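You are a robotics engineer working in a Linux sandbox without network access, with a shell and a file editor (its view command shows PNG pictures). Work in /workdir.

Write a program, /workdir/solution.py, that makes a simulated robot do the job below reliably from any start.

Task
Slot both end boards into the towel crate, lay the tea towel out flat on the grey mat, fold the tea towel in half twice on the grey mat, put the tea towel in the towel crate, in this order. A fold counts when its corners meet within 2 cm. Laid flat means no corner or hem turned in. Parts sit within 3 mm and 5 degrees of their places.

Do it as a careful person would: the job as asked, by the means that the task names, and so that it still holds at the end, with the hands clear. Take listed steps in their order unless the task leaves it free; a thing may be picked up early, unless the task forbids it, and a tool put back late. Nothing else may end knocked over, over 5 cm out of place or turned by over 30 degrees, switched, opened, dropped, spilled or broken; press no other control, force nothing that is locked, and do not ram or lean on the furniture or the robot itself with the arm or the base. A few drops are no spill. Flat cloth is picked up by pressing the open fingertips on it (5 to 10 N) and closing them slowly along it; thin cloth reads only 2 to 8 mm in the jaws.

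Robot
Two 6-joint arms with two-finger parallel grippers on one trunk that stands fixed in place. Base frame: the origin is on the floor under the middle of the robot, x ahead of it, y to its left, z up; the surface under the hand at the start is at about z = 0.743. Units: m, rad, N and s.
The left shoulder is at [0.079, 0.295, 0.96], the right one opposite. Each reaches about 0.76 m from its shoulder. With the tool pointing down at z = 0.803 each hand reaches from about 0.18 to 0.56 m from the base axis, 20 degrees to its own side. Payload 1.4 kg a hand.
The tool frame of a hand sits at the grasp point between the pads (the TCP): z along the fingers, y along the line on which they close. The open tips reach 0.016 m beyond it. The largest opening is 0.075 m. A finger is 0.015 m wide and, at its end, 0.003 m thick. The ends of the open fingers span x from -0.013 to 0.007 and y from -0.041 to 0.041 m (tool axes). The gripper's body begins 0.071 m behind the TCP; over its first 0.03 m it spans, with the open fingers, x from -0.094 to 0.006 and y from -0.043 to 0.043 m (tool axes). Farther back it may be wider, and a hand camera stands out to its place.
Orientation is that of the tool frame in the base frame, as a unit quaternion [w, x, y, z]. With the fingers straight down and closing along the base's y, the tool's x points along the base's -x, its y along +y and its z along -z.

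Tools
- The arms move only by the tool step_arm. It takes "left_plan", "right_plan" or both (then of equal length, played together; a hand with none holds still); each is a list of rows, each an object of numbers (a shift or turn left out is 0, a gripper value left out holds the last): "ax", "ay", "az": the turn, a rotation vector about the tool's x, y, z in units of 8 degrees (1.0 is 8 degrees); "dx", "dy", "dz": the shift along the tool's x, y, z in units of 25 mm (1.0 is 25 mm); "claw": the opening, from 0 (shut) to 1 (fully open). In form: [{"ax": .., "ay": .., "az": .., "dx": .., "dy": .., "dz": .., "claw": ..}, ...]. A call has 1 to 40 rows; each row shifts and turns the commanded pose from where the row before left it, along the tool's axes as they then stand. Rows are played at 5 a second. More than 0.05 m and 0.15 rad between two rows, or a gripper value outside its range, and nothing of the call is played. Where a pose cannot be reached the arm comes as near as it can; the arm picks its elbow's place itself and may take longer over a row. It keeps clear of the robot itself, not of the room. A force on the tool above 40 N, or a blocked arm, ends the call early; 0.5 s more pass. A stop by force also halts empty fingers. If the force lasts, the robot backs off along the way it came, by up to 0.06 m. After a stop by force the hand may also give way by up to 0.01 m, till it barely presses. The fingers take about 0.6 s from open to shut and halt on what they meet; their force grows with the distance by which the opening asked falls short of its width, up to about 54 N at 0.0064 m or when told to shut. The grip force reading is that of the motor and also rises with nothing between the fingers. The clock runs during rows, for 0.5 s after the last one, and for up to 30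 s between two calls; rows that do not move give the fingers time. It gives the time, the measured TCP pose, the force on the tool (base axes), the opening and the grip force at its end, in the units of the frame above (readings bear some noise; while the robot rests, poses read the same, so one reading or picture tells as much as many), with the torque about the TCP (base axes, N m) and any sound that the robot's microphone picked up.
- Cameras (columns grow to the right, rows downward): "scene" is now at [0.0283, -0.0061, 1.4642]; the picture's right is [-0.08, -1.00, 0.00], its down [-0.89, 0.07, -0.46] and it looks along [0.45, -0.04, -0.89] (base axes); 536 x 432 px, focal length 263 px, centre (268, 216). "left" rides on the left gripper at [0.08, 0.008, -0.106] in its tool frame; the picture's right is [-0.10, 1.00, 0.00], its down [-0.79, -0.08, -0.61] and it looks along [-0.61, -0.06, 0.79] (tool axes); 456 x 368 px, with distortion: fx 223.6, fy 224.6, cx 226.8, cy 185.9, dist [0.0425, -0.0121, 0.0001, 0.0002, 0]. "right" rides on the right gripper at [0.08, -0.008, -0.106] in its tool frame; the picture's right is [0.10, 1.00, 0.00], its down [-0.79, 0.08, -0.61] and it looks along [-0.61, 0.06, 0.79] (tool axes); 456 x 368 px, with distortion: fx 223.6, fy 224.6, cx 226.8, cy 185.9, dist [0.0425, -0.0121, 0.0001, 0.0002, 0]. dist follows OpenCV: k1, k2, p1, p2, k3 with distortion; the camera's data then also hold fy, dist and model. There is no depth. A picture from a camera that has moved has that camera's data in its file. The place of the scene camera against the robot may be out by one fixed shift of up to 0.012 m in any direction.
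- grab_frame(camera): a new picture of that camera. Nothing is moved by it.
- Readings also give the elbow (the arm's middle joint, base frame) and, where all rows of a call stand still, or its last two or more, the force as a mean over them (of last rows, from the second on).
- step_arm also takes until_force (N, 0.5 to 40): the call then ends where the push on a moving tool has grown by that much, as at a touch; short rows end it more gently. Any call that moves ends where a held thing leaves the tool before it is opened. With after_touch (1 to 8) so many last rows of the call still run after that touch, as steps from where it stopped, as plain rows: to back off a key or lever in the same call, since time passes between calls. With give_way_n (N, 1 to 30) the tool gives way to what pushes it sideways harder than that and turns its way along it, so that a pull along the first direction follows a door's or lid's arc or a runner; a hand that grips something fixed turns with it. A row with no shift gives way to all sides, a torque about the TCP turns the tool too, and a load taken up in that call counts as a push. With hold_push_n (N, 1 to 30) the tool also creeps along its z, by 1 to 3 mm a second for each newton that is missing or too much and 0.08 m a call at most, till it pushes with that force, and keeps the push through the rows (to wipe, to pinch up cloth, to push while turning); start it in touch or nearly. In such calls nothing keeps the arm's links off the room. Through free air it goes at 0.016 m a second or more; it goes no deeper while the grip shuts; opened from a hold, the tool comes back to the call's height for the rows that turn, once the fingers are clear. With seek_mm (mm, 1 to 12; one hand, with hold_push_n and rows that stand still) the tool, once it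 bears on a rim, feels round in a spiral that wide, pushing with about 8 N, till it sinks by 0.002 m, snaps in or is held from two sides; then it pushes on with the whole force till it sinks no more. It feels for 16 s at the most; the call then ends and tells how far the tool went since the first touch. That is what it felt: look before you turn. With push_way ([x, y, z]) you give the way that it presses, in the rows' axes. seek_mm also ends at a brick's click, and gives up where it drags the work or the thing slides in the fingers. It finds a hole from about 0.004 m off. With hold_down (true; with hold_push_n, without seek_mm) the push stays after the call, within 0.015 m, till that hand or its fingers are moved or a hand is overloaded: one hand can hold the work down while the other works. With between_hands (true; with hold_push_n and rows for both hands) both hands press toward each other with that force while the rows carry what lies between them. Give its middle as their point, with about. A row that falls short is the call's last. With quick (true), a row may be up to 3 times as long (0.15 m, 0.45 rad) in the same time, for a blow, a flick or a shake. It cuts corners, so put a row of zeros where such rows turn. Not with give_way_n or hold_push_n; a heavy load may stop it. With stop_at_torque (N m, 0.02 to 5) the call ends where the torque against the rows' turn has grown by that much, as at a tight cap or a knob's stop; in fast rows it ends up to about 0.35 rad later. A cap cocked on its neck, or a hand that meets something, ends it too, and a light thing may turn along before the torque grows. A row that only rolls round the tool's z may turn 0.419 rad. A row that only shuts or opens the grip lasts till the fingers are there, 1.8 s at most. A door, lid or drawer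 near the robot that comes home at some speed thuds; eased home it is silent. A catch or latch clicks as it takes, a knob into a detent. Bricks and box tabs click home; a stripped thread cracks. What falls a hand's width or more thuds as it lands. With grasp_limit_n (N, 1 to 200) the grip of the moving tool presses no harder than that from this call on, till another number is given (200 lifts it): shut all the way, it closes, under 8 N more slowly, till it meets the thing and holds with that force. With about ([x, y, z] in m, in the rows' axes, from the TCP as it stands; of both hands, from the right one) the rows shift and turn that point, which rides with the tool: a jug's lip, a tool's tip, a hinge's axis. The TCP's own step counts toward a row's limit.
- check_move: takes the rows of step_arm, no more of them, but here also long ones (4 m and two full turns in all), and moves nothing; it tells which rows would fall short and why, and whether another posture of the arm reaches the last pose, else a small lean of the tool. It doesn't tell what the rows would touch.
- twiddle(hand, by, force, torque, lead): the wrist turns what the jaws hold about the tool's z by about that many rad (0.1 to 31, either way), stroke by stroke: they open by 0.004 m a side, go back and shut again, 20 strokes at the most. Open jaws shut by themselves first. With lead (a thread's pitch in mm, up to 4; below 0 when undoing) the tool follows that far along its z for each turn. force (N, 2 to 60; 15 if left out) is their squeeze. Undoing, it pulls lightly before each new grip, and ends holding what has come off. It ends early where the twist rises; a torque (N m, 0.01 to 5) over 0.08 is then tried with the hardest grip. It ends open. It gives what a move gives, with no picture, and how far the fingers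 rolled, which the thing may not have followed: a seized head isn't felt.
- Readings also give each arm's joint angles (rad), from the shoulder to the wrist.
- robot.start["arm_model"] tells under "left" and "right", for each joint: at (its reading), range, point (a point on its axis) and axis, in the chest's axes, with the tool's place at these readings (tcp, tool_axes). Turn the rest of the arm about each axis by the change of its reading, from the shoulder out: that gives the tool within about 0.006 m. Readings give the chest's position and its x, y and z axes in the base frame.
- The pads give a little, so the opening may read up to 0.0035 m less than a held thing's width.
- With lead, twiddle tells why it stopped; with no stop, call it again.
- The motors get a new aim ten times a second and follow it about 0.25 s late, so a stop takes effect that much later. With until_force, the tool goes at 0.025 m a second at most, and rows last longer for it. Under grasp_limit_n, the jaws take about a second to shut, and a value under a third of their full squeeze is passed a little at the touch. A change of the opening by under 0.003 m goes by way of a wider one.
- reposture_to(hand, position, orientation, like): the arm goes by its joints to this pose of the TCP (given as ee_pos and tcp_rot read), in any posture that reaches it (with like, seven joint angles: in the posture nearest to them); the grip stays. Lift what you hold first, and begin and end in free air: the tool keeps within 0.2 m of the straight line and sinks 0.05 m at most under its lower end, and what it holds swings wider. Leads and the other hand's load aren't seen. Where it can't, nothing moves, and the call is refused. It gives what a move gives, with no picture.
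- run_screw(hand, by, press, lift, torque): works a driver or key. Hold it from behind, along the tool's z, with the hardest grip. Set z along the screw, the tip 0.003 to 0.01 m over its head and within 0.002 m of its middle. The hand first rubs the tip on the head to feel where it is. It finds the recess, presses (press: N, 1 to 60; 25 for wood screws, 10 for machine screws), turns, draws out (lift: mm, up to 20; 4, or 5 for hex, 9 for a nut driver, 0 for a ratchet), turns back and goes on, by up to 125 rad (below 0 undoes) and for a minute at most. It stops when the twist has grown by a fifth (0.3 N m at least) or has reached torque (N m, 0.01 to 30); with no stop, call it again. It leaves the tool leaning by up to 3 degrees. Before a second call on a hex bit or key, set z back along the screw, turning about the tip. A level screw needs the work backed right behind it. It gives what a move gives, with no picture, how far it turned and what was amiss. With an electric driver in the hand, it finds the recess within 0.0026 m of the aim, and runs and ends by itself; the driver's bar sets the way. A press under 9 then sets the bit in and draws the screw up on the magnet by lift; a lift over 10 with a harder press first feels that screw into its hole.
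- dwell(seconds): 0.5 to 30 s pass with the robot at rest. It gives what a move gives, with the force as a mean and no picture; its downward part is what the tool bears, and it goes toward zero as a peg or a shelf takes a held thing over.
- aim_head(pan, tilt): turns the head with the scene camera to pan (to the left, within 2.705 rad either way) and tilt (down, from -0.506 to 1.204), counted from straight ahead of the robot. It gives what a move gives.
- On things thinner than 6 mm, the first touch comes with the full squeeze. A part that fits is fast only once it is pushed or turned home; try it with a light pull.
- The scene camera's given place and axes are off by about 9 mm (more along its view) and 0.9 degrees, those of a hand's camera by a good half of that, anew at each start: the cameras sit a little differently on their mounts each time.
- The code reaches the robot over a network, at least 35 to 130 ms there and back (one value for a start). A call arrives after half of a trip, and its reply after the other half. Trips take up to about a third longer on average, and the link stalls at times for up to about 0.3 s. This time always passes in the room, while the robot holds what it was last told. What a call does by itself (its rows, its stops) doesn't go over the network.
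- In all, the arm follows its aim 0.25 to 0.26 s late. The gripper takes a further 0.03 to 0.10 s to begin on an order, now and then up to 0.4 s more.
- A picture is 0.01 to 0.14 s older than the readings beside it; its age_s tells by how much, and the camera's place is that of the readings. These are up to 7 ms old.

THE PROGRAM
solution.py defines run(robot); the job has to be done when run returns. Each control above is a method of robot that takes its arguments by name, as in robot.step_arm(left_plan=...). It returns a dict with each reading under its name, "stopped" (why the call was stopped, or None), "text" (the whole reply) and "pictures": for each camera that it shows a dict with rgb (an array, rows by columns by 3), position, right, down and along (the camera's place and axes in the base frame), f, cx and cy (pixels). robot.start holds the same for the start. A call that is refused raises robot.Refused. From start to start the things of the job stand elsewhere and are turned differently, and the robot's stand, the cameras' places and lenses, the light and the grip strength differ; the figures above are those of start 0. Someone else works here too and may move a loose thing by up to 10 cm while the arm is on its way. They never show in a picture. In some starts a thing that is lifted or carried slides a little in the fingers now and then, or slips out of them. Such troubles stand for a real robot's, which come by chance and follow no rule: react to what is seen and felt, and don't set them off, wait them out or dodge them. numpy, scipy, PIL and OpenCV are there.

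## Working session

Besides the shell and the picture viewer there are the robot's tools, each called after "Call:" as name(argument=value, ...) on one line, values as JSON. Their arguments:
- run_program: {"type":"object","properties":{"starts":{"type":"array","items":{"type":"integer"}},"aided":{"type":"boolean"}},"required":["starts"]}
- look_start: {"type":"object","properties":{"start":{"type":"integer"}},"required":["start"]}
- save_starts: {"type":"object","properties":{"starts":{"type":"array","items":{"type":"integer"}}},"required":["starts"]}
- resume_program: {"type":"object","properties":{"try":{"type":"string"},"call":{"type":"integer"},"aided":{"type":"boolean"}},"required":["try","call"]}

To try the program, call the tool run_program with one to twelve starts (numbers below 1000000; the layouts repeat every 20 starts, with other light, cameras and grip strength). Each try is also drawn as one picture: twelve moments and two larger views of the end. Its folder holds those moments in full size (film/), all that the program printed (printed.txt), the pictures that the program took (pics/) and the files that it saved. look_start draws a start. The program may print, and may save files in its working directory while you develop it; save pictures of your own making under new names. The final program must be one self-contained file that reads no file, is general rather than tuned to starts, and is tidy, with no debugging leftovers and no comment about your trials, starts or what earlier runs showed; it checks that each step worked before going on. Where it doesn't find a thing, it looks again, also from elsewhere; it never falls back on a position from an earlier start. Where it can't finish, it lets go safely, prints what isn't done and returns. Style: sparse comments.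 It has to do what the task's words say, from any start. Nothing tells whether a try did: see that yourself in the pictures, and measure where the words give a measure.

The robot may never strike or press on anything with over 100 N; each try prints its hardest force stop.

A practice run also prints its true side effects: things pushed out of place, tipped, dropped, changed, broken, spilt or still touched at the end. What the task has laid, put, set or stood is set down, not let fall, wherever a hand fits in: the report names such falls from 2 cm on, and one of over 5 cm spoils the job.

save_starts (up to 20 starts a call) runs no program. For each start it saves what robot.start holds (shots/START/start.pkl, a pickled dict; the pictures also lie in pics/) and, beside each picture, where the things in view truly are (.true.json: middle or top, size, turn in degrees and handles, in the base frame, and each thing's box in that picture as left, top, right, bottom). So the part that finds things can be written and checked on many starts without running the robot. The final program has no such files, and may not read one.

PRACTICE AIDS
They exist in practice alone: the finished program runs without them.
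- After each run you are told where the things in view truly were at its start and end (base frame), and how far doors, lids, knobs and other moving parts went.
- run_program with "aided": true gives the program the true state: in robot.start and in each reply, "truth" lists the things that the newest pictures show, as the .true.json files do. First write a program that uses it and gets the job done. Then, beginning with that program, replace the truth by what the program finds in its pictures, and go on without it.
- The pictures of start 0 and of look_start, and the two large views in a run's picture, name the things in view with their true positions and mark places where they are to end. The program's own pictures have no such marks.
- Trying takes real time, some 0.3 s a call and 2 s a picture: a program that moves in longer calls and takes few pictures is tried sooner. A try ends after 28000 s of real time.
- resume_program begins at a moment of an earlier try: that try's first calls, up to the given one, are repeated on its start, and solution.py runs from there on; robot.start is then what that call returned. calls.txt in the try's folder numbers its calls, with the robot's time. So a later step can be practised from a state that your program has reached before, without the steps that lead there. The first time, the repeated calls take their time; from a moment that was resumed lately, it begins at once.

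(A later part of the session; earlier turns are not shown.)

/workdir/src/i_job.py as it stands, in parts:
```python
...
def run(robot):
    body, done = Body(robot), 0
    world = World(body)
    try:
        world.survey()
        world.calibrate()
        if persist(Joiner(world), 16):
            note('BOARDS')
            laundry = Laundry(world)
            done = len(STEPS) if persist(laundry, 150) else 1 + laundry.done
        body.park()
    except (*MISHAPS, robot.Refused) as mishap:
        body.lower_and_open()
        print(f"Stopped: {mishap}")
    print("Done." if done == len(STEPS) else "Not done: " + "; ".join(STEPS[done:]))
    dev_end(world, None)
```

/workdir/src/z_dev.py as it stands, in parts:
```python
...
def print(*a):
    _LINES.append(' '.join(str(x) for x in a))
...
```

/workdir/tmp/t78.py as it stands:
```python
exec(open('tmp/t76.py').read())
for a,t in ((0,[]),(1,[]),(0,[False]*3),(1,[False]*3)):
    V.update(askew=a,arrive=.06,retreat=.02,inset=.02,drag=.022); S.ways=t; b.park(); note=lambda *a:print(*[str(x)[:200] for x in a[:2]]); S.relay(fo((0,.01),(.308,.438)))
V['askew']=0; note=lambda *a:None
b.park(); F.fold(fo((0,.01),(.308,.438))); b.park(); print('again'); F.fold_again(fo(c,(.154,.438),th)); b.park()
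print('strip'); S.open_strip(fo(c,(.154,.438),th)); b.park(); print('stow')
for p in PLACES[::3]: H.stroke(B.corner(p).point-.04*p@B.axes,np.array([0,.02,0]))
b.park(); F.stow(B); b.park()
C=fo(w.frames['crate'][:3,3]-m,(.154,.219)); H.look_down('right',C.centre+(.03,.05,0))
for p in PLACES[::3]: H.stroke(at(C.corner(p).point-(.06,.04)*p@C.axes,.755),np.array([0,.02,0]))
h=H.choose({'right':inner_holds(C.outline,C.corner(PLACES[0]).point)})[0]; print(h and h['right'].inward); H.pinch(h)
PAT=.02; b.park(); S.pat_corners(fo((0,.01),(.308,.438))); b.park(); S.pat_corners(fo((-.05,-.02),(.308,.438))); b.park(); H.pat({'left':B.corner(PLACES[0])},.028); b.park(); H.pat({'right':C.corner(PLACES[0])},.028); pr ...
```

```bash
cd /workdir; sed -n 481,975p solution.py
```

```text
COLOURS = {"table": (140, 176, 212), "mat": (88, 95, 101), "wood": (226, 188, 124),
           "board": (225, 228, 228), "room": (150, 145, 135)}
SIDE_SHADE = {"wood": (0.66, 0.56, 0.42), "board": (0.72, 0.72, 0.72), "mat": (0.9, 0.9, 0.9), "table": (0.9, 0.9, 0.9)}


class Box:
    """A block of some material; it belongs to a part, in whose frame it is given."""

    def __init__(self, part, material, centre, size, fine=False):
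        self.part, self.material, self.fine = part, material, fine
        self.centre, self.half = np.array(centre, float), np.array(size, float) / 2

    def edges(self):
        for axis in range(3):
            for u, v in ((-1, -1), (-1, 1), (1, -1), (1, 1)):
                a, b = np.roll([-1, u, v], axis), np.roll([1, u, v], axis)
                if self.half[2] > 0.003 or min(a[2], b[2]) > 0:
                    yield self.centre + a * self.half, self.centre + b * self.half


def first_hit(boxes, frames, origin, rays):
    """Depth and expected log colour of what each ray meets first."""
    depth = np.full(len(rays), np.inf)
    colour = np.tile(np.log(COLOURS["room"]), (len(rays), 1))
    for box in boxes:
        frame = frames[box.part]
        start = apply(inverse(frame), origin) - box.centre
        way = rays @ frame[:3, :3]
        way[np.abs(way) < 1e-9] = 1e-9
        near = (-np.sign(way) * box.half - start) / way
        far = (np.sign(way) * box.half - start) / way
        entry = near.max(1)
        hit = (entry < far.min(1)) & (entry > 0) & (entry < depth)
        depth[hit] = entry[hit]
        sideways = np.abs(frame[2, :3])[near[hit].argmax(1)] < 0.7
        colour[hit] = np.log(COLOURS[box.material]) + sideways[:, None] * np.log(SIDE_SHADE[box.material])
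    return depth, colour


def sample(image, pixels, border=cv2.BORDER_REPLICATE, outside=0):
    pixels = np.asarray(pixels, np.float32)
    flat = pixels.reshape(len(pixels), -1, 2)
    values = cv2.remap(image, flat, None, cv2.INTER_LINEAR, borderMode=border, borderValue=outside)
    return values.reshape(pixels.shape[:-1] + image.shape[2:])


class Matches:
    """Points on the edges of modelled parts, each with the line in the picture on which it was seen."""

    def __init__(self, view, boxes, frames, reach, parts=None, camera=None):
        self.view = view
        camera = view.pose if camera is None else camera
        self.part, self.point = np.zeros(0, str), np.zeros((0, 3))
        self.pixel = self.normal = np.zeros((0, 2))
        self.expected = self.part
        found = [edge for box in boxes if (parts is None or box.part in parts) and (reach < 5 or not box.fine)
                 for a, b in box.edges() for edge in self.spread(box.part, a, b, frames[box.part], camera)]
        if not found:
            return
        part, point, pixel, normal, depth = map(np.concatenate, zip(*found))
        sides = np.concatenate([pixel, pixel + 1.2 * normal, pixel - 1.2 * normal])
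        met, colour = first_hit(boxes, frames, camera[:3, 3], view.rays(sides, camera))
        _, ahead, behind = np.split(colour, 3)
        change = ahead - behind
        keep = (met[:len(pixel)] > depth - 0.001) & (np.linalg.norm(change, axis=1) > 0.3)
        keep &= sample(view.hidden, pixel, cv2.BORDER_CONSTANT, 1) == 0
        if not keep.any():
            return
        part, point, pixel, normal, change = (v[keep] for v in (part, point, pixel, normal, change))
        offset, good = self.search(pixel, normal, change, reach)
        self.expected = part
        self.part, self.point, self.normal = part[good], point[good], normal[good]
        self.pixel = (pixel + offset[:, None] * normal)[good]

    def spread(self, part, a, b, frame, camera):
        share = np.linspace(0, 1, 25)
        local = apply(inverse(camera) @ frame, a + share[:, None] * (b - a))
        front = local[:, 2] > 0.04
        if front.sum() < 2:
            return
        pixels = self.view.project(local[front], np.eye(4))
        run = np.linalg.norm(pixels - pixels[0], axis=1)
        if run[-1] < 5:
            return
        points = a + np.interp(np.linspace(2.5, run[-1] - 2.5, int(run[-1] / 4)), run, share[front])[:, None] * (b - a)
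        local = apply(inverse(camera) @ frame, points)
        along = (pixels[-1] - pixels[0]) / run[-1]
        pixels = self.view.project(local, np.eye(4))
        inside = ((pixels > 4) & (pixels < np.array(self.view.rgb.shape[1::-1]) - 5)).all(1)
        count = int(inside.sum())
        if count:
            yield np.full(count, part), points[inside], pixels[inside], np.tile([-along[1], along[0]], (count, 1)), local[inside, 2]

    def search(self, pixel, normal, change, reach):
        steps = np.arange(-reach - 1.5, reach + 1.6, 0.5)
        line = pixel[:, None] + steps[None, :, None] * normal[:, None]
        along = (normal[:, ::-1] * [1, -1])[:, None]
        profile = sum(sample(self.view.smooth, line + k * along) for k in (-1.3, 0, 1.3)) / 3
        covered = ndimage.maximum_filter1d(sample(self.view.hidden, line, cv2.BORDER_CONSTANT, 1), 7, axis=1)[:, 3:-3]
        logs = np.log(profile + 4)
        jump = stress_hue(logs[:, 6:] - logs[:, :-6])
        wanted = stress_hue(change)
        size = np.linalg.norm(wanted, axis=1)[:, None]
        agreeing = np.einsum("nsc,nc->ns", jump, wanted) / size
        astray = np.sqrt(np.maximum((jump ** 2).sum(2) - agreeing ** 2, 0))
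        score = np.minimum((agreeing - 0.6 * astray) / size, 0.8)
        slope = np.linalg.norm(profile[:, 2:] - profile[:, :-2], axis=2)
        left, middle, right = slope[:, 1:-3], slope[:, 2:-2], slope[:, 3:-1]
        score[(middle < left) | (middle <= right) | (covered > 0)] = 0
        best = (score * (1 - 0.4 * np.abs(steps[3:-3]) / reach)).argmax(1)
        pick = np.arange(len(best)), best
        fraction = 0.5 * (right[pick] - left[pick]) / np.maximum(2 * middle[pick] - left[pick] - right[pick], 1e-6)
        return steps[3:-3][best] + 0.5 * np.clip(fraction, -1, 1), score[pick] > 0.15

    def misfit(self, frames, camera):
        world = np.zeros_like(self.point)
        for part in np.unique(self.part):
            mine = self.part == part
            world[mine] = apply(frames[part], self.point[mine])
        return ((self.view.project(world, camera) - self.pixel) * self.normal).sum(1)


def stress_hue(logs):
    return logs - 0.55 * logs.mean(-1, keepdims=True)


def robust_fit(misfit, values, scale, rounds=4):
    """Gauss-Newton with Cauchy weights for values that are a priori standard normal; also gives their covariance."""
    errors, identity = misfit(values), np.eye(len(values))
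    slopes = np.array([(misfit(values + 0.01 * step) - errors) / 0.01 for step in identity]).T
    for _ in range(rounds):
        weighted = slopes.T * (0.25 / (scale ** 2 + errors ** 2))
        doubt = np.linalg.inv(weighted @ slopes + identity)
        values = values - doubt @ (weighted @ errors + values)
        errors = misfit(values)
    return values, doubt


def align(view, boxes, arrange, count, parts, reaches):
    """Fits count values; arrange turns them into the frames of the parts and the pose of the camera."""
    values = np.zeros(count)
    for reach in reaches:
        frames, camera = arrange(values)
        matches = Matches(view, boxes, frames, reach, parts, camera)
        values, doubt = robust_fit(lambda v: matches.misfit(*arrange(v)), values, reach / 5)
    return values, doubt, matches


class Fit:
    """Fitted frames and camera, with how well the picture bears them out."""

    def __init__(self, frames, camera, change, doubt, matches):
        self.frames, self.camera, self.change, self.doubt = frames, camera, change, doubt
        self.expected = matches.expected
        self.fitting = matches.part[np.abs(matches.misfit(frames, camera)) < 1.2]

    def count(self, part=None):
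        return len(self.fitting) if part is None else int((self.fitting == part).sum())

    def share(self, part=None):
        return self.count(part) / max(len(self.expected) if part is None else (self.expected == part).sum(), 1)


# ---------------------------------------------------------------- the things of the job

MAT = 0.49
TABLE = np.array([1.2, 0.7])
CRATE = np.array([0.358, 0.252, 0.06])
PLANK = 0.008
SLOT_X = 0.165
BOARD = np.array([0.234, 0.008, 0.066])
BOARDS = ("first board", "second board")
REST = np.array([0.14, 0.08, 0.02])
TOWEL = np.array([0.438, 0.317])
GAZES = ((0.0, 1.1), (-0.2, 1.0), (0.2, 1.0), (0.0, 1.2))
BALL = np.array([unit(way) for way in itertools.product((-1, 0, 1), repeat=3)])


def furniture():
    boxes = [Box("table", "table", (0, 0, -0.001), (*TABLE, 0.002)),
             Box("mat", "mat", (0, 0, 0.0015), (MAT, MAT, 0.003)),
             Box("crate", "wood", (0, 0, PLANK / 2), (*CRATE[:2], PLANK)),
             Box("rest", "wood", (0, 0, REST[2] / 2), REST),
             *(Box(part, "board", (0, 0, 0), BOARD) for part in BOARDS)]
    for side in (-1, 1):
        boxes.append(Box("crate", "wood", (0, side * (CRATE[1] - PLANK) / 2, CRATE[2] / 2), (CRATE[0], PLANK, CRATE[2])))
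        for x in (-SLOT_X - 0.0088, -SLOT_X + 0.0088, SLOT_X - 0.0088, SLOT_X + 0.0088):
            centre = (x, side * (CRATE[1] / 2 - 1.5 * PLANK), (CRATE[2] + PLANK) / 2)
            boxes.append(Box("crate", "wood", centre, (0.0075, PLANK, CRATE[2] - PLANK), fine=True))
    return boxes


def finger_ends(width):
    return np.array([[0.007, side * (width / 2 + 0.0015), 0.0135] for side in (-1, 1)])


def hand_outline(width):
    """Points along the outer edges of the fingers, the gripper's body and the camera, in the tool frame."""
    tip, half = (0, 0.003, TIP), np.array([0, width / 2, 0])
    lines = [np.linspace(half + tip + np.array([x, 0, 0]), half + root, 12)
             for x, root in ((0.007, (0, 0.032, -0.056)), (-0.008, (-0.08, 0.012, -0.056)), (0, (-0.04, 0.03, -0.056)))]
    lines += [np.linspace((-0.094, 0, -0.071), (-0.094, 0.045, -0.071), 5), np.linspace((0.1, 0.022, -0.09), (0.115, 0.022, -0.115), 4)]
    points = np.vstack([*lines, np.linspace((0, 0, TIP), half + tip, 6)])
    return np.vstack([points, points * (1, -1, 1)])


def gripper_mask(view, mount, width):
    """Where the hand's own fingers and body show in its camera."""
    mask = np.zeros(view.rgb.shape[:2], np.uint8)
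    shapes = [[(x, y, z) for x, z in ((-0.004, -0.055), (-0.07, -0.055), (-0.02, -0.14)) for y in (-0.07, 0.07)]]
    for side in (-1, 1):
        outline = [(0.006, 0, TIP), (0.006, 0.004, TIP), (-0.013, 0, TIP), (-0.001, 0.019, -0.02), (-0.004, 0.032, -0.056),
                   (-0.004, 0, -0.056), (-0.08, 0, -0.056)]
        shapes.append([(x, side * (width / 2 + y), z) for x, y, z in outline])
    for shape in shapes:
        cv2.fillConvexPoly(mask, cv2.convexHull(np.int32(view.project(np.array(shape), mount).round())), 1)
    return cv2.dilate(mask, np.ones((3, 3)))


def find_fingertips(views, mount, width):
    """Pixels of both fingertips: the fingers are what stays dark in all pictures of a hand's camera."""
    brightest = np.max([view.smooth.max(2) for view in views], axis=0)
    tips = []
    for column, row in np.int32(views[0].project(finger_ends(width), mount)):
        window = brightest[row - 40:row + 60, column - 45:column + 45]
        finger, ground = np.percentile(window[-20:], 15), np.percentile(window[15:50], 25)
        fine = cv2.resize(window, None, fx=4, fy=4, interpolation=cv2.INTER_LINEAR)
        labels, count = ndimage.label(fine < (finger + ground) / 2)
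        if count == 0 or ground < finger + 25:
            return None
        rows, columns = np.nonzero(labels == np.bincount(labels[-80:].ravel(), minlength=2)[1:].argmax() + 1)
        end = rows < rows.min() + 12
        tips.append((np.array([columns[end].mean(), rows.min()]) + 0.5) / 4 - 0.5 + (column - 45, row - 40))
    return np.array(tips)


def largest(mask):
    labels, count = ndimage.label(mask)
    return labels == np.bincount(labels.ravel())[1:].argmax() + 1 if count else np.zeros(mask.shape, bool)


def disc(radius):
    return cv2.getStructuringElement(cv2.MORPH_ELLIPSE, (2 * int(radius) + 1,) * 2)


def morph(mask, operation, radius):
    return cv2.morphologyEx(mask.astype(np.uint8), operation, disc(radius)) > 0


def hull(mask):
    return cv2.fillConvexPoly(np.zeros(mask.shape, np.uint8), cv2.convexHull(cv2.findNonZero(mask.astype(np.uint8))), 1) > 0


def wooden(rgb):
    return (rgb[..., 1] > 1.25 * rgb[..., 2]) & (rgb[..., 0] > 50)


def reddish(rgb):
    return (rgb[..., 0] > 1.17 * rgb[..., 1] + 5) & (rgb[..., 1] < 1.17 * rgb[..., 2])


def without_cloth(view, margin=9):
    view = copy.copy(view)
    view.hidden = view.hidden | morph(reddish(view.smooth), cv2.MORPH_DILATE, margin)
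    return view


class Chart:
    """A picture redrawn as seen from straight above; rows run along x and columns along y."""

    def __init__(self, view, z, centre, size, step):
        self.z, self.step = z, step
        self.origin = np.asarray(centre)[:2] - np.asarray(size) / 2
        cells = np.stack(np.indices(np.int32(np.broadcast_to(size, 2) / step)), -1)
        self.points = self.point(cells)
        self.pixels = view.project(self.points).clip(-9, 9999)
        self.rgb = sample(view.smooth, self.pixels)
        self.glare = sample(view.rgb, self.pixels).min(2) > 235
        self.seen = sample(view.hidden, self.pixels, cv2.BORDER_CONSTANT, 1) == 0

    def point(self, cells):
        xy = self.origin + self.step * np.asarray(cells, float)
        return np.concatenate([xy, np.full_like(xy[..., :1], self.z)], -1)

    def cell(self, points):
        return (np.asarray(points)[..., :2] - self.origin) / self.step

    def frame(self, mask, area, spread=1.8):
        """The frame of the rectangle round a region of about that area, its x along the longer side."""
        if not 1 / spread < mask.sum() * self.step ** 2 / area < spread:
            return None
        corners = cv2.boxPoints(cv2.minAreaRect(np.float32(self.points[mask][:, :2])))
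        side = max(np.diff(corners[:3], axis=0), key=norm)
        return pose(at(corners.mean(0), TABLE_Z), turn(UP * wrap(heading(side), np.pi)))


class World:
    """Where the things are, and pictures whose cameras have been placed against them."""

    SLIDING = np.array([1, 1, 0, 0, 0, 4.0])

    def __init__(self, body):
        self.body = body
        self.boxes = furniture()
        self.frames = {}
        self.head, self.gazes = np.eye(4), itertools.cycle(GAZES)
        self.mount = {}
        self.gains = {camera: [np.zeros(3)] for camera in ("scene", *HANDS)}

    def refine(self, view, loose, reaches, sway=np.zeros((6, 6)), fixed=(), mount=np.eye(4)):
        """Fits loose parts (with the spread of each freedom) and the camera (with the root of its covariance)."""
        carrier = view.pose @ inverse(mount)

        def arrange(values):
            frames = dict(self.frames)
            for part, by in zip(loose, values[6:].reshape(-1, 6)):
                by = by * loose[part]
                frames[part] = frames[part] @ pose(by[:3], turn(by[3:]))
            return frames, nudged(carrier, sway @ values[:6]) @ mount

        boxes = [box for box in self.boxes if box.part in self.frames]
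        values, doubt, matches = align(view, boxes, arrange, 6 + 6 * len(loose), (*loose, *fixed), reaches)
        return Fit(*arrange(values), sway @ values[:6], sway @ doubt[:6, :6] @ sway.T, matches)

    def survey(self):
        """Finds the table, the mat and the crate, and sets the scene camera right against them."""
        for _ in range(2 * len(GAZES)):
            self.body.gaze(*next(self.gazes))
            if self.find_furniture(self.body.look("scene")):
                return
        raise Unseen("the mat and the crate are not to be seen")

    def look_from_elsewhere(self):
        self.body.gaze(*next(self.gazes))
        view = without_cloth(self.overview())
        fit = self.refine(view, {}, (5, 3, 2), np.diag([0.003] * 3 + [0.005] * 3), ("mat", "table"))
        if fit.share() > 0.4:
            self.head = inverse(view.told) @ fit.camera

    def find_furniture(self, view):
        rgb = Chart(view, TABLE_Z, (0.55, 0), (0.9, 1.6), 0.004).rgb + 4
        blueness = np.log(rgb[..., 2] / rgb[..., 0])
        blue = largest(morph((blueness > np.percentile(blueness, 90) - 0.14) & (rgb[..., 2] > 100), cv2.MORPH_OPEN, 1))
        if not blue.any():
            return False
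        view.smooth *= np.float32(COLOURS["table"] / np.median(rgb[blue] - 4, axis=0))
        chart = Chart(view, TABLE_Z, (0.55, 0), (0.9, 1.6), 0.004)
        table = hull(blue)
        dark = largest(morph(table & (chart.rgb.max(2) < 135) & ~wooden(chart.rgb), cv2.MORPH_OPEN, 2))
        found = {"table": chart.frame(table, TABLE.prod()), "mat": chart.frame(dark, MAT ** 2)}
        if any(frame is None for frame in found.values()):
            return False
        self.frames.update(found)
        if not self.find_wood(view):
            return False
        loose = dict.fromkeys(("table", "mat", "crate"), 0.03 * self.SLIDING)
        fit = self.refine(view, loose, (14, 7, 3, 2), np.diag([0.008] * 3 + [0.012] * 3))
        self.frames, self.head = fit.frames, inverse(view.told) @ fit.camera
        return min(fit.share("mat"), fit.share("crate")) > 0.4

    def find_wood(self, view):
        """Roughly places the crate and the board rest: the two wooden things on the table."""
        high, low = (Chart(view, TABLE_Z + z, (0.55, 0), (0.9, 1.6), 0.004) for z in (0.035, 0.012))
        on_table = self.within("table", low.points, TABLE / 2 + 0.008)
        wood = wooden(high.rgb) & on_table
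        crate = high.frame(largest(morph(wood, cv2.MORPH_OPEN, 4)), CRATE[:2].prod())
        if crate is None:
            crate = high.frame(largest(morph(ndimage.binary_fill_holes(wood), cv2.MORPH_OPEN, 4)), CRATE[:2].prod())
        if crate is None:
            return False
        self.frames["crate"] = crate
        rest = wooden(low.rgb) & self.within("table", low.points, TABLE / 2 - 0.015)
        rest &= ~self.within("crate", low.points, CRATE[:2] / 2 + 0.07)
        rest = largest(morph(morph(rest, cv2.MORPH_OPEN, 1), cv2.MORPH_CLOSE, 6))
        rest = low.frame(rest, 0.7 * REST[:2].prod(), spread=2.5)
        if rest is not None:
            self.frames["rest"] = rest
        return True

    def find_crate(self, view):
        if self.find_wood(view):
            fit = self.refine(view, {"crate": 0.03 * self.SLIDING}, (10, 5, 3, 2))
            self.frames = fit.frames
            if fit.share("crate") > 0.3:
                return
        raise Unseen("the crate is not to be seen")

    def follow_crate(self, view):
        """The frames of all things after the crate, with its boards, has been moved."""
        frames = self.frames
        self.frames = {part: frame for part, frame in frames.items() if part not in BOARDS}
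        self.find_crate(without_cloth(view))
        motion = self.frames["crate"] @ inverse(frames["crate"])
        return frames | {part: motion @ frames[part] for part in ("crate", *BOARDS)}

    def crate_stays(self, view):
        fit = self.refine(without_cloth(view), {"crate": 0.01 * self.SLIDING}, (5, 3, 2))
        return fit.share("crate") > 0.3 and gap(fit.frames["crate"], self.frames["crate"])[0] < 0.008

    @staticmethod
    def cover(view, points):
        if apply(inverse(view.pose), points)[:, 2].min() > 0.01:
            cv2.fillConvexPoly(view.hidden, cv2.convexHull(np.int32(view.project(points).clip(-3000, 3000))), 1)

    def cover_arms(self, view, hands):
        for hand in hands:
            for *centre, radius in self.body.arms[hand].balls(self.body.tool(hand), self.body.width(hand)):
                self.cover(view, centre + 1.1 * radius * BALL)

    def off_things(self, tool, width):
        """How far a hand stays from the walls of the crate and from the boards."""
        points = apply(tool, hand_outline(width))
        gaps = []
        for box in self.boxes:
            if box.part in self.frames and box.half[2] > 0.005 and not box.fine:
                beyond = np.abs(apply(inverse(self.frames[box.part]), points) - box.centre) - box.half
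                gaps.append((np.linalg.norm(np.maximum(beyond, 0), axis=1) + np.minimum(beyond.max(1), 0)).min())
        return min(gaps)

    def within(self, part, points, half):
        return (np.abs(apply(inverse(self.frames[part]), points)[..., :2]) < half).all(-1)

    def balance(self, camera, view):
        """Takes the colour cast out of a picture by the mat and the table in it."""
        pixels = np.stack(np.meshgrid(*(np.arange(2, n, 6) for n in view.rgb.shape[1::-1])), -1).reshape(-1, 2)
        pixels = pixels[((view.hidden == 0) & (view.smooth.max(2) < 248))[pixels[:, 1], pixels[:, 0]]]
        points = view.on_level(pixels, TABLE_Z)
        expected = np.where(self.within("mat", points, MAT / 2)[:, None], COLOURS["mat"], COLOURS["table"])
        gains = np.log(expected / (view.smooth[pixels[:, 1], pixels[:, 0]] + 1))
        gains = gains[self.within("table", points, TABLE / 2) & ~self.within("crate", points, CRATE[:2] / 2 + 0.05)]
        gain = np.median(self.gains[camera], axis=0)
        for radius in (0.4, 0.2, 0.12):
            near = np.abs(gains - gain).max(1, initial=0) < radius
            if near.sum() > 30:
                gain = np.median(gains[near], axis=0)
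        self.gains[camera].append(gain)
        view.smooth *= np.float32(np.exp(gain))

    def overview(self):
        view = self.body.look("scene")
        view.pose = view.told @ self.head
        self.cover_arms(view, HANDS)
        self.balance("scene", view)
        return view

    def peek(self, hand):
        return self.place(hand, self.body.look(hand), self.body.told(hand), self.body.width(hand), [OTHER[hand]])

    def place(self, hand, view, told, width, others=()):
        """Finds where a hand's camera was from the furniture it shows, and lets the arm learn from that."""
        drift, mount = self.body.drift[hand], self.mount[hand]
        view.pose = drift.true(told) @ mount
        view.hidden = gripper_mask(view, mount, width)
        self.cover_arms(view, others)
        self.balance(hand, view)
        fit = self.refine(without_cloth(view, 14), {"crate": 0.002 * self.SLIDING}, (22, 11, 5, 3, 2)[2 * drift.settled:],
                          np.linalg.cholesky(drift.covariance(told)), ("mat", "table"), mount)
        view.agreement = fit.share()
        if fit.count() > 50 and fit.share() > 0.45:
            drift.learn(told, fit.change, fit.doubt)
            view.pose = fit.camera
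        return view

    def calibrate(self):
        """Shows each hand's camera the mat from several postures."""
        body, shots = self.body, {hand: [] for hand in HANDS}
        stances = [(0.33, 0.30, 0.97, -0.2, 0.0), (0.50, 0.27, 0.92, -1.3, 0.2), (0.42, 0.17, 0.92, 0.8, 0.0),
                   (0.36, 0.19, 0.92, -1.6, 0.1), (0.50, 0.17, 0.92, -0.2, 0.3), (0.48, 0.44, 0.92, 0.0, 0.0), (0.36, 0.44, 0.92, 0.2, 0.0)]
        for number, (x, y, z, yaw, lean) in enumerate(stances):
            body.travel({hand: body.in_reach(hand, pose((x, SIDE[hand] * y, z), downward(SIDE[hand] * yaw, lean, -0.6 * SIDE[hand])))
                         for hand in HANDS}, width=OPENING)
            for hand in HANDS:
                shots[hand].append((body.look(hand), body.told(hand), body.width(hand)))
            if number >= 5 and all([self.find_mount(hand, shots[hand]) for hand in HANDS]):
                break
        for hand in HANDS:
            self.find_drift(hand, shots[hand])

    def find_drift(self, hand, shots):
        """Fits the pictures in turn, from other guesses for the wrist's error till they agree well."""
        body, trials = self.body, []
        for number, wrist in enumerate(itertools.product((0.0, 0.06, -0.06), repeat=2)):
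            body.drift[hand] = Drift(body.arms[hand], wrist)
            first = (number + 1) % len(shots)
            trials.append((np.mean([self.place(hand, *shot).agreement for shot in shots[first:] + shots[:first]]), body.drift[hand]))
            if trials[-1][0] > 0.72:
                break
        body.drift[hand] = max(trials, key=lambda trial: trial[0])[1]
        body.drift[hand].settled = True

    def find_mount(self, hand, shots):
        view, told, width = shots[0]
        mount = self.mount[hand] = inverse(told) @ view.told
        tips = find_fingertips([shot[0] for shot in shots], mount, width)
```

```bash
cd /workdir; sed -n 976,1310p solution.py
```

```text
        if tips is None:
            return False
        spread = np.repeat([0.005, 0.008], 3)
        fit = optimize.least_squares(
            lambda v: np.r_[(view.project(finger_ends(width), nudged(mount, v * spread)) - tips).ravel() / 0.3, v], np.zeros(6))
        if fit.cost < 20:
            self.mount[hand] = nudged(mount, fit.x * spread)
        return fit.cost < 20


# ---------------------------------------------------------------- the end boards

ON_ITS_FACE = turn((np.pi / 2, 0, 0))
HALF_TURN = pose((0, 0, 0), turn(np.pi * UP))
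LEAD = BOARD / 2 * (1, 0, -1)
TRAIL = BOARD / 2 * (-1, 0, -1)
SEAT = CRATE[2] - PLANK
PROPPED = [(0, 0, 0), (0.026, 0, 0.22), (0.026, 0, -0.22), (0.01, 0.7, 0), (0.01, -0.7, 0), (SEAT, 0, 0)]


def whiteness(rgb):
    return np.maximum(rgb[..., 0] - 2.0 * np.ptp(rgb, axis=-1), 0)


def bright_bars(chart, allowed, width, count):
    """The middles and headings of the clearest white bars of a board's length and that width."""
    side = int(norm(chart.seen.shape))
    white = np.float32(np.minimum(whiteness(chart.rgb), 190) * chart.seen)
    long, wide = int(BOARD[0] / chart.step), int(width / chart.step)
    best, headings = np.zeros(white.shape, np.float32), np.zeros(white.shape)
    for degrees in np.arange(0, 180, 1.5 if wide < 10 else 5):
        warp = cv2.getRotationMatrix2D(np.float32(white.shape[::-1]) / 2, float(degrees), 1)
        warp[:, 2] += (side - np.array(white.shape[::-1])) / 2
        lines = cv2.blur(cv2.warpAffine(white, warp, (side, side)), (long, 1))
        beside = (np.roll(lines, wide // 2 + 3, 0) + np.roll(lines, -(wide // 2 + 3), 0)) / 2
        score = cv2.erode(lines, np.ones(((wide - 2) * 3 // 4 | 1, 1))) - 0.8 * beside
        score = cv2.warpAffine(score, warp, white.shape[::-1], flags=cv2.WARP_INVERSE_MAP | cv2.INTER_LINEAR) * allowed
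        headings[score > best] = np.radians(90 - degrees)
        best = np.maximum(best, score)
    for _ in range(count):
        cell = np.unravel_index(best.argmax(), best.shape)
        if best[cell] < 35:
            return
        middle, way = chart.points[cell], level(headings[cell])
        yield middle, headings[cell]
        offsets = chart.points - middle
        best[(np.abs(offsets @ way) < BOARD[0]) & (np.abs(offsets @ np.cross(UP, way)) < 0.012 + width)] = 0


def upright(frame):
    return abs(frame[2, 2]) > 0.65


def tilted(frame):
    return np.abs(frame[2, :3]).max() < 0.99


def levelled(frame, z):
    """A board's frame at that height, with its long edges level."""
    along = frame[:3, 0]
    return pose(at(frame[:3, 3], z), turn(np.arcsin(along[2]) * unit(np.cross(UP, along))) @ frame[:3, :3])


def edge_grip(along, lean):
    """A hand on a board's top edge, in the board's frame; its camera is over the leading end."""
    return pose((along, 0, BOARD[2] / 2 - 0.009), downward(np.pi, lean, 0.0))


SLOTTING_GRIP = edge_grip(0.043, np.radians(28))
CARRYING_GRIPS = [edge_grip(along, lean) for along in (0.03, 0.0, -0.03) for lean in (0.15, 0.0, -0.2, 0.35, -0.4)]
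FACE_GRIP = pose((-0.045, TIP - BOARD[1] / 2 - 0.002, 0), ON_ITS_FACE.T @ downward(np.pi))


def in_slot(offsets, depths, roll):
    """A board in a slot's frame; offsets: along, and across at either end; depths: of its two lower corners."""
    along, lead, trail = offsets
    rotation = turn(UP * (lead - trail) / BOARD[0]) @ turn((0, (depths[0] - depths[1]) / BOARD[0], 0)) @ turn((roll, 0, 0))
    return pose((LEAD[0] + along, lead, -depths[0]) - rotation @ LEAD, rotation)


class Joiner:
    """Brings the boards from their rest by way of the mat into the slots of the crate."""

    STANDING = np.array([0.012, 0.008, 0.0002, 0.01, 0.001, 0.04])
    LYING = np.array([0.012, 0.006, 0.012, 0.08, 0.05, 0.05])
    IN_HAND = np.array([0.006, 0.001, 0.0002, 0.003, 0.003, 0.01])
    ROLL = 0.25

    def __init__(self, world):
        self.world, self.body = world, world.body
        self.part = self.hand = self.grip = self.offsets = None

    def paleness(self, view, frame):
        """The share of a board at that place which has a board's colour in the picture."""
        in_crate = self.world.within("crate", frame[:3, 3], CRATE[:2] / 2)
        heights = np.full(5, 0.5) if in_crate and upright(frame) else np.linspace(-0.1, 0.42, 5)
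        spots = np.array(list(itertools.product(np.linspace(-0.46, 0.46, 16), (0,), heights))) * BOARD
        pixels = view.project(apply(frame, spots))
        rgb = sample(view.smooth, pixels)[sample(view.hidden, pixels, cv2.BORDER_CONSTANT, 1) == 0]
        pale = (np.ptp(rgb, axis=1) < 0.22 * rgb.max(1)) & (rgb.min(1) > 95) & (rgb[:, 0] < 1.12 * rgb[:, 1])
        return pale.sum() / max(len(pale), 20)

    def guesses(self, view):
        """Where boards may be: in the slots, on the mat, or standing, lying or propped on the crate where white bars show."""
        world = self.world
        yield from (self.spot(), *(shifted(slot, UP * (BOARD[2] / 2 - SEAT)) for slot in self.slots()))
        for rotation, height, width, count in ((np.eye(3), BOARD[2], BOARD[1], 12), (ON_ITS_FACE, BOARD[1], BOARD[2], 5)):
            chart = Chart(view, MAT_Z + height, world.frames["table"][:3, 3], TABLE[::-1], 0.002)
            allowed = world.within("table", view.on_level(chart.pixels, TABLE_Z), TABLE / 2 - 0.025)
            for middle, angle in bright_bars(chart, allowed, width, count):
                ground = TABLE_Z + PLANK if world.within("crate", middle, CRATE[:2] / 2) else MAT_Z
                for rise, roll, pitch in PROPPED[:None if world.within("crate", middle, CRATE[:2] / 2 + 0.1) else 1]:
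                    centre = view.on_level(view.project(middle), ground + rise + height) - UP * height / 2
                    yield pose(centre, turn(angle * UP) @ turn((roll, pitch, 0)) @ rotation)

    def find(self):
        """Looks over the table; returns the boards that show."""
        world = self.world
        self.body.park()
        view = world.overview()
        for part in BOARDS:
            world.frames.pop(part, None)
        world.find_crate(view)
        guesses, found = [guess for guess in self.guesses(view) if self.paleness(view, guess) > 0.1], []
        for part in BOARDS:
            fits = []
            for guess in guesses:
                world.frames[part] = guess
                fit = world.refine(view, {part: self.freedom(guess)}, (3, 2, 1.5))
                frame = fit.frames[part]
                if all(norm(apply(inverse(world.frames[other]), frame[:3, 3]) / (5, 1, 2)) > 0.03 for other in found):
                    unlikely = 0.1 * tilted(guess) + 0.2 * (guess[2, 3] > 0.8)
                    fits.append((fit.share(part) * self.paleness(view, frame) ** 2 - unlikely, frame))
            fits.sort(key=lambda option: -option[0])
            if not fits or fits[0][0] < 0.3:
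                world.frames.pop(part, None)
                break
            world.frames[part] = fits[0][1]
            world.cover(view, apply(fits[0][1], np.array(list(itertools.product((-0.5, 0.5), repeat=3))) * BOARD * (1, 1, 0.8)))
            found.append(part)
        return found

    def freedom(self, frame):
        return self.STANDING if upright(frame) and not tilted(frame) else self.LYING

    def slots(self):
        """The frames of both slots at the crate's rim, the farther first, with y pointing out of the crate."""
        slots = [self.world.frames["crate"] @ pose((side * SLOT_X, 0, CRATE[2]), turn(-side * np.pi / 2 * UP)) for side in (-1, 1)]
        return sorted(slots, key=lambda slot: -slot[0, 3])

    def seated(self, part, slot):
        ends = apply(inverse(slot) @ self.world.frames[part], [(side * BOARD[0] / 2, 0, 0) for side in (-1, 1)])
        off = np.abs(ends + (0, 0, SEAT - BOARD[2] / 2)) - (BOARD[0] / 2, 0, 0)
        return upright(self.world.frames[part]) and (np.abs(off) < (0.025, 0.008, 0.008)).all()

    @staticmethod
    def overhang(view, frame):
        """How far the leading end of a standing board shows beyond that of its frame; None if it does not show."""
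        reach = np.arange(-0.03, 0.04, 0.0005)
        pixels = view.project(apply(frame, BOARD / 2 * (1, 0, 1) + np.outer(reach, (1, 0, 0))))
        logs = np.log(sample(view.smooth, pixels) + 4)
        change = logs - np.median(logs[:10], axis=0)
        beyond = ((change.min(1) < -0.28) | (np.ptp(change, axis=1) > 0.1)) & (sample(view.hidden, pixels, cv2.BORDER_CONSTANT, 1) == 0)
        return reach[beyond][0] if beyond.any() and upright(frame) else None

    def sight(self, hand, part, loose, starts):
        """Refits a board and other loose parts in a hand's camera, as seen from that hand; tells whether its end shows."""
        world, fits = self.world, []
        view = world.peek(hand)
        for world.frames[part] in starts:
            fits.append(world.refine(view, loose, (12, 6, 3, 2)))
        fit = max(fits, key=lambda fit: fit.share() * fit.count())
        overhang = self.overhang(view, fit.frames[part])
        if overhang is not None:
            world.frames = fit.frames | {part: fit.frames[part] @ pose((overhang, 0, 0))}
            fit = world.refine(view, loose, (3, 2))
        back = self.body.tool(hand) @ world.mount[hand] @ inverse(view.pose)
        for thing in loose:
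            if fit.count(thing) < 15 or fit.share(thing) < 0.25:
                raise Failed(f"the {thing} is not where it was expected")
            world.frames[thing] = back @ fit.frames[thing]
        return overhang is not None

    def grip_for(self, hand, place, grips):
        """The roomiest of these grips on a board at that place, whichever way round the board is taken."""
        body, options = self.body, []
        for flip, spin, grip in itertools.product((0, np.pi), (np.eye(4), HALF_TURN), grips):
            frame = place @ pose((0, 0, 0), turn((flip, 0, 0))) @ spin
            tools = [shifted(frame @ grip, UP * rise) for rise in (0, 0.06)]
            if tools[0][2, 2] < -0.5:
                room = min(min(body.room(hand, tool) - 0.03, 10 * body.off_trunk(hand, tool, 0.016), 0.1) for tool in tools)
                options.append((room * (2 + SIDE[hand] * frame[1, 0]), frame, grip))
        room, frame, grip = max(options, key=lambda option: option[0], default=(-1, None, None))
        return (frame, grip) if room > 0 else None

    def take(self, hand, part, frame, grip):
        self.body.travel({hand: shifted(frame @ grip, UP * 0.06)}, width=0.05)
        starts = [shifted(frame, across * np.cross(UP, frame[:3, 0])) for across in (0, 0.009, -0.009, 0.018, -0.018)]
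        self.sight(hand, part, {part: self.freedom(frame)}, starts)
        self.clasp(hand, part, grip, UP, 0.03 if upright(frame) else OPENING)

    def clasp(self, hand, part, grip, back, width):
        body, frame = self.body, self.world.frames[part]
        goal = shifted(frame @ grip, -body.astray(hand))
        width += np.clip(2 * body.off_trunk(hand, goal, width) - 0.004, -0.015, 0)
        body.jaws({hand: width})
        body.move(hand, shifted(goal, back * 0.035), speed=0.05)
        body.move(hand, goal, speed=0.05)
        body.step({hand: [(goal, share * width) for share in (0.75, 0.5, 0.3, 0, 0)]})
        if body.width(hand) < 0.003:
            raise Failed(f"the {hand} hand has missed the {part}")
        self.part, self.hand = part, hand
        self.grip = shifted(grip, ((inverse(frame) @ body.tool(hand)) - grip)[:3, 3] * (1 - np.abs(grip[:3, 1])))

    def held(self):
        if self.body.width(self.hand) < 0.003:
            raise Failed(f"the {self.part} has slipped out of the hand")
        self.world.frames[self.part] = self.body.tool(self.hand) @ inverse(self.grip)
        return self.world.frames[self.part]

    def bring(self, *frames, speed=0.15):
        foot = apply(inverse(self.grip), (LEAD + TRAIL) / 2)
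        self.body.move(self.hand, *(self.body.in_reach(self.hand, frame @ self.grip, foot) for frame in frames), speed=speed)
        return self.held()

    def carry(self, goal):
        arm = self.body.arms[self.hand]
        start, end = (pose(at(frame[:3, 3], max(frame[2, 3], 0.862)), frame[:3, :3]) for frame in (self.held(), goal))
        self.bring(start, speed=0.08)
        postures = np.linspace(arm.joints(start @ self.grip), arm.joints(end @ self.grip), 7)
        between = [arm.forward(joints) @ inverse(self.grip) for joints in postures]
        return self.bring(*(levelled(frame, end[2, 3]) for frame in between[1:-1]), end, goal)

    def release(self, hand, back=UP):
        body = self.body
        here = body.tool(hand)
        body.step({hand: [(here, None)] + [(here, body.width(hand) + more) for more in (0, 0.0025, 0.0055, 0.0055, 0.013, 0.023)]})
        if hand == self.hand:
            self.hand = None
        body.move(hand, body.in_reach(hand, shifted(here, back * 0.05)), speed=0.08)

    def hand_over(self):
        """Tilts a board that is held across its face, so that the other hand can take it by its edge."""
        giver, taker = self.hand, OTHER[self.hand]
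        offered = pose((0.42, 0.0, 0.88), downward(0.0, np.pi / 4, -SIDE[giver] * np.pi / 2))
        frame, grip = self.grip_for(taker, self.carry(offered @ inverse(self.grip)), [edge_grip(0.04, 0.0)]) or (None, None)
        if frame is None:
            raise Failed(f"the {self.part} cannot be handed over")
        self.world.frames[self.part] = frame
        self.body.travel({taker: shifted(frame @ grip, 0.08 * frame[:3, 2])})
        self.clasp(taker, self.part, grip, frame[:3, 2], 0.04)
        self.release(giver, -offered[:3, 2])
        self.body.park([giver])

    def spot(self):
        """Where a board on the mat is within reach of either hand."""
        return pose(at(self.world.frames["mat"][:3, 3] + (-0.08, 0.08, 0), MAT_Z + BOARD[2] / 2), turn(2.2 * UP))

    def set_down(self):
        body, hand = self.body, self.hand
        lying = pose((0, 0, (BOARD[1] - BOARD[2]) / 2), ON_ITS_FACE) if body.width(hand) > 0.03 else np.eye(4)
        goal = max((self.spot() @ spin @ lying for spin in (np.eye(4), HALF_TURN)),
                   key=lambda frame: min(body.room(hand, frame @ self.grip), 0.08) - 0.01 * gap(frame @ self.grip, body.tool(hand))[1])
        self.carry(shifted(goal, UP * 0.015))
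        self.bring(shifted(goal, -UP * body.sink(hand, 2)), speed=0.03)
        self.release(hand)

    def ease(self, slot, wanted, depths, roll, steps=1, until=None):
        """Presses the board toward these depths and works it sideways to the wanted offsets, or till a corner has dropped in."""
        for _ in range(steps):
            ends = apply(inverse(slot) @ self.held(), [LEAD, TRAIL])
            error = np.nan_to_num(np.array(wanted, float) / 1000 - (ends[0, 0] - LEAD[0], *ends[:, 1]))
            if steps > 1 and (np.abs(error).max() < 0.0008 or until is not None and ends[until, 2] < -0.0065):
                break
            self.offsets += error.clip(-0.0025, 0.0025) if steps > 1 else error
            self.bring(slot @ in_slot(self.offsets, np.array(depths) / 1000, roll), speed=0.03)
        ends = apply(inverse(slot) @ self.held(), [LEAD, TRAIL])
        return ends

    def feel_in(self, slot, sweep):
        """Leans the board onto one lower edge and wipes first its leading corner, then the trailing one, into the slots."""
        self.ease(slot, (-3.5, sweep + 1, sweep + 3), (-14, -38), self.ROLL)
        self.ease(slot, (-3.5, sweep + 1, sweep + 3), (-7, -35), self.ROLL)
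        self.ease(slot, (-3.5, sweep + 1, sweep + 3), (17, -13), self.ROLL)
        self.ease(slot, (-3.5, -sweep, sweep + 3), (17, -13), self.ROLL, 8, until=0)
        self.ease(slot, (sweep, None, sweep + 3), (17, -13), self.ROLL, 4)
        self.offsets[0] += 0.0015 * sweep
        self.ease(slot, (None, None, None), (17, 17), self.ROLL)
        self.ease(slot, (None, None, -sweep), (17, 17), self.ROLL, 8, until=1)
        self.offsets[0] -= 0.001
        if self.ease(slot, (None, 0, 0), (30, 30), 0.0)[:, 2].max() > -0.012:
            return False
        home = 1000 * (SEAT + self.body.sink(self.hand, 10))
        self.offsets /= 2
        ends = self.ease(slot, (None, None, None), (home, home), 0.0)
        return ends[:, 2].max() < 0.01 - SEAT and np.abs(ends[:, 1]).max() < 0.009

    def insert(self, number):
        body, hand = self.body, self.hand
        hover = in_slot((0, -0.022, -0.022), (-0.02, -0.02), self.ROLL)
        self.carry(self.slots()[number] @ hover)
        for sweep in (1.5, 2.5, 4):
            if not self.sight(hand, self.part, {self.part: self.IN_HAND, "crate": 0.008 * World.SLIDING}, [self.held()]):
                raise Failed(f"the {self.part} has slid in the fingers")
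            self.grip = inverse(self.world.frames[self.part]) @ body.tool(hand)
            slot = self.slots()[number]
            ends = apply(inverse(slot) @ body.aim(hand) @ inverse(self.grip), [LEAD, TRAIL])
            self.offsets = np.array([ends[0, 0] - LEAD[0], *ends[:, 1]])
            if self.feel_in(slot, sweep):
                return self.release(hand)
            self.bring(slot @ in_slot(self.offsets, (-0.015, -0.015), 0), slot @ hover, speed=0.05)
        raise Failed(f"the {self.part} does not find its slots")

    def advance(self):
        """Does the next thing that is due; True once both boards sit in the crate."""
        parts, slots = self.find(), self.slots()
        free = [number for number, slot in enumerate(slots) if not any(self.seated(part, slot) for part in parts)]
        loose = [part for part in parts if not any(self.seated(part, slot) for slot in slots)]
        if not free:
            return True
        if not loose:
            raise Unseen("no loose board is to be seen")
        part = min(loose, key=lambda part: self.world.frames[part][1, 3] - self.world.frames[part][0, 3])
        place = self.world.frames[part]
        hold = self.grip_for("right", place, [SLOTTING_GRIP])
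        if hold:
            self.take("right", part, *hold)
            self.insert(free[0])
            return False
        for hand in HANDS:
            grips = [grip for grip in CARRYING_GRIPS if self.grip_for(hand, self.spot(), [grip])]
            hold = self.grip_for(hand, place, grips if upright(place) else [FACE_GRIP])
            if hold:
                self.take(hand, part, *hold)
                if not upright(place):
```

```bash
cd /workdir; sed -i 's/persist(laundry, 150)/persist(laundry, 100)/' src/i_job.py; ./mkall tmp/x10.py; timeout 100 ./py tmp/t78.py 018_start1 2>&1 | tail -5; python3 final.py; python3 -c "import solution; print(solution.run)"; cp solution.py final_v2.py; rm -rf src_v2; cp -r src src_v2; grep -n "note(\|dev_\|SPY\|truth\|PAT\b\|open(" solution.py; tail -150 solution.py | grep -n "def evened" -A16 | head -40
```

```text
Traceback (most recent call last):
  File "/workdir/tmp/t78.py", line 12, in <module>
    PAT=.02; b.park(); S.pat_corners(fo((0,.01),(.308,.438))); b.park(); S.pat_corners(fo((-.05,-.02),(.308,.438))); b.park(); H.pat({'left':B.corner(PLACES[0])},.028); b.park(); H.pat({'right':C.corner(PLACES[0])},.028); print('pat ok')
                       ^^^^^^^^^^^^^
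AttributeError: 'Spreader' object has no attribute 'pat_corners'
unused set()
unused in awkward {'_outward'}
2338 lines; longest 140
<function run at 0x7f66c19a4540>
471:    def lower_and_open(self):
2311:    worker.body.lower_and_open()
2336:        body.lower_and_open()
42:    def evened(self, seen, enough):
43-        """Strokes a bundle's top layer till its corners meet and pats them down; returns whether they do meet."""
44-        for strokes in range(5):
45-            bundle = seen()
46-            widest, place, shift = self.misfit(bundle, self.bottom)
47-            if self.bottom and strokes == 0 and widest < np.inf:
48-                self.folder.allow_for(shift[1])
49-            if widest < enough + 0.001 * strokes or widest > 0.06 or norm(shift) < 0.006 or strokes == 4:
50-                break
51-            self.hands.stroke(place, shift)
52-        if widest > 0.03:
53-            return False
54-        self.hands.pat(bundle.corner(PLACES[0]))
55-        return self.misfit(seen(), self.bottom)[0] < 0.018
56-
57:    def evened_on_mat(self):
58-        return self.evened(lambda: self.sheet(self.look(), 4), 0.015)
59-
60:    def evened_in_crate(self, centre):
61-        def seen():
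62-            above = self.hands.look_down("right", centre + (0.03, 0.05, 0))
63-            return Sheet(Outline(Chart(above, MAT_Z + 0.012, centre, 0.36, 0.001)))
64-
65-        return self.evened(seen, 0.008)
66-
67-    def advance(self):
68-        """Does the next thing that is due; True once the folded towel lies in the crate."""
69-        view = self.look()
70-        sheet = self.sheet(view, max(2 * self.done, 1))
71-        if self.done == 0 and self.flat(sheet):
72-            self.done, self.near_misses, self.spreader = 1, self.near_misses // 2, Spreader(self.hands)
73-            self.folder.fold(sheet)
74-        elif self.done == 0:
75-            self.spreader.improve(sheet)
76-        elif self.done < 3 and sheet.measures(TOWEL * (1, 0.5), 0.06):
```

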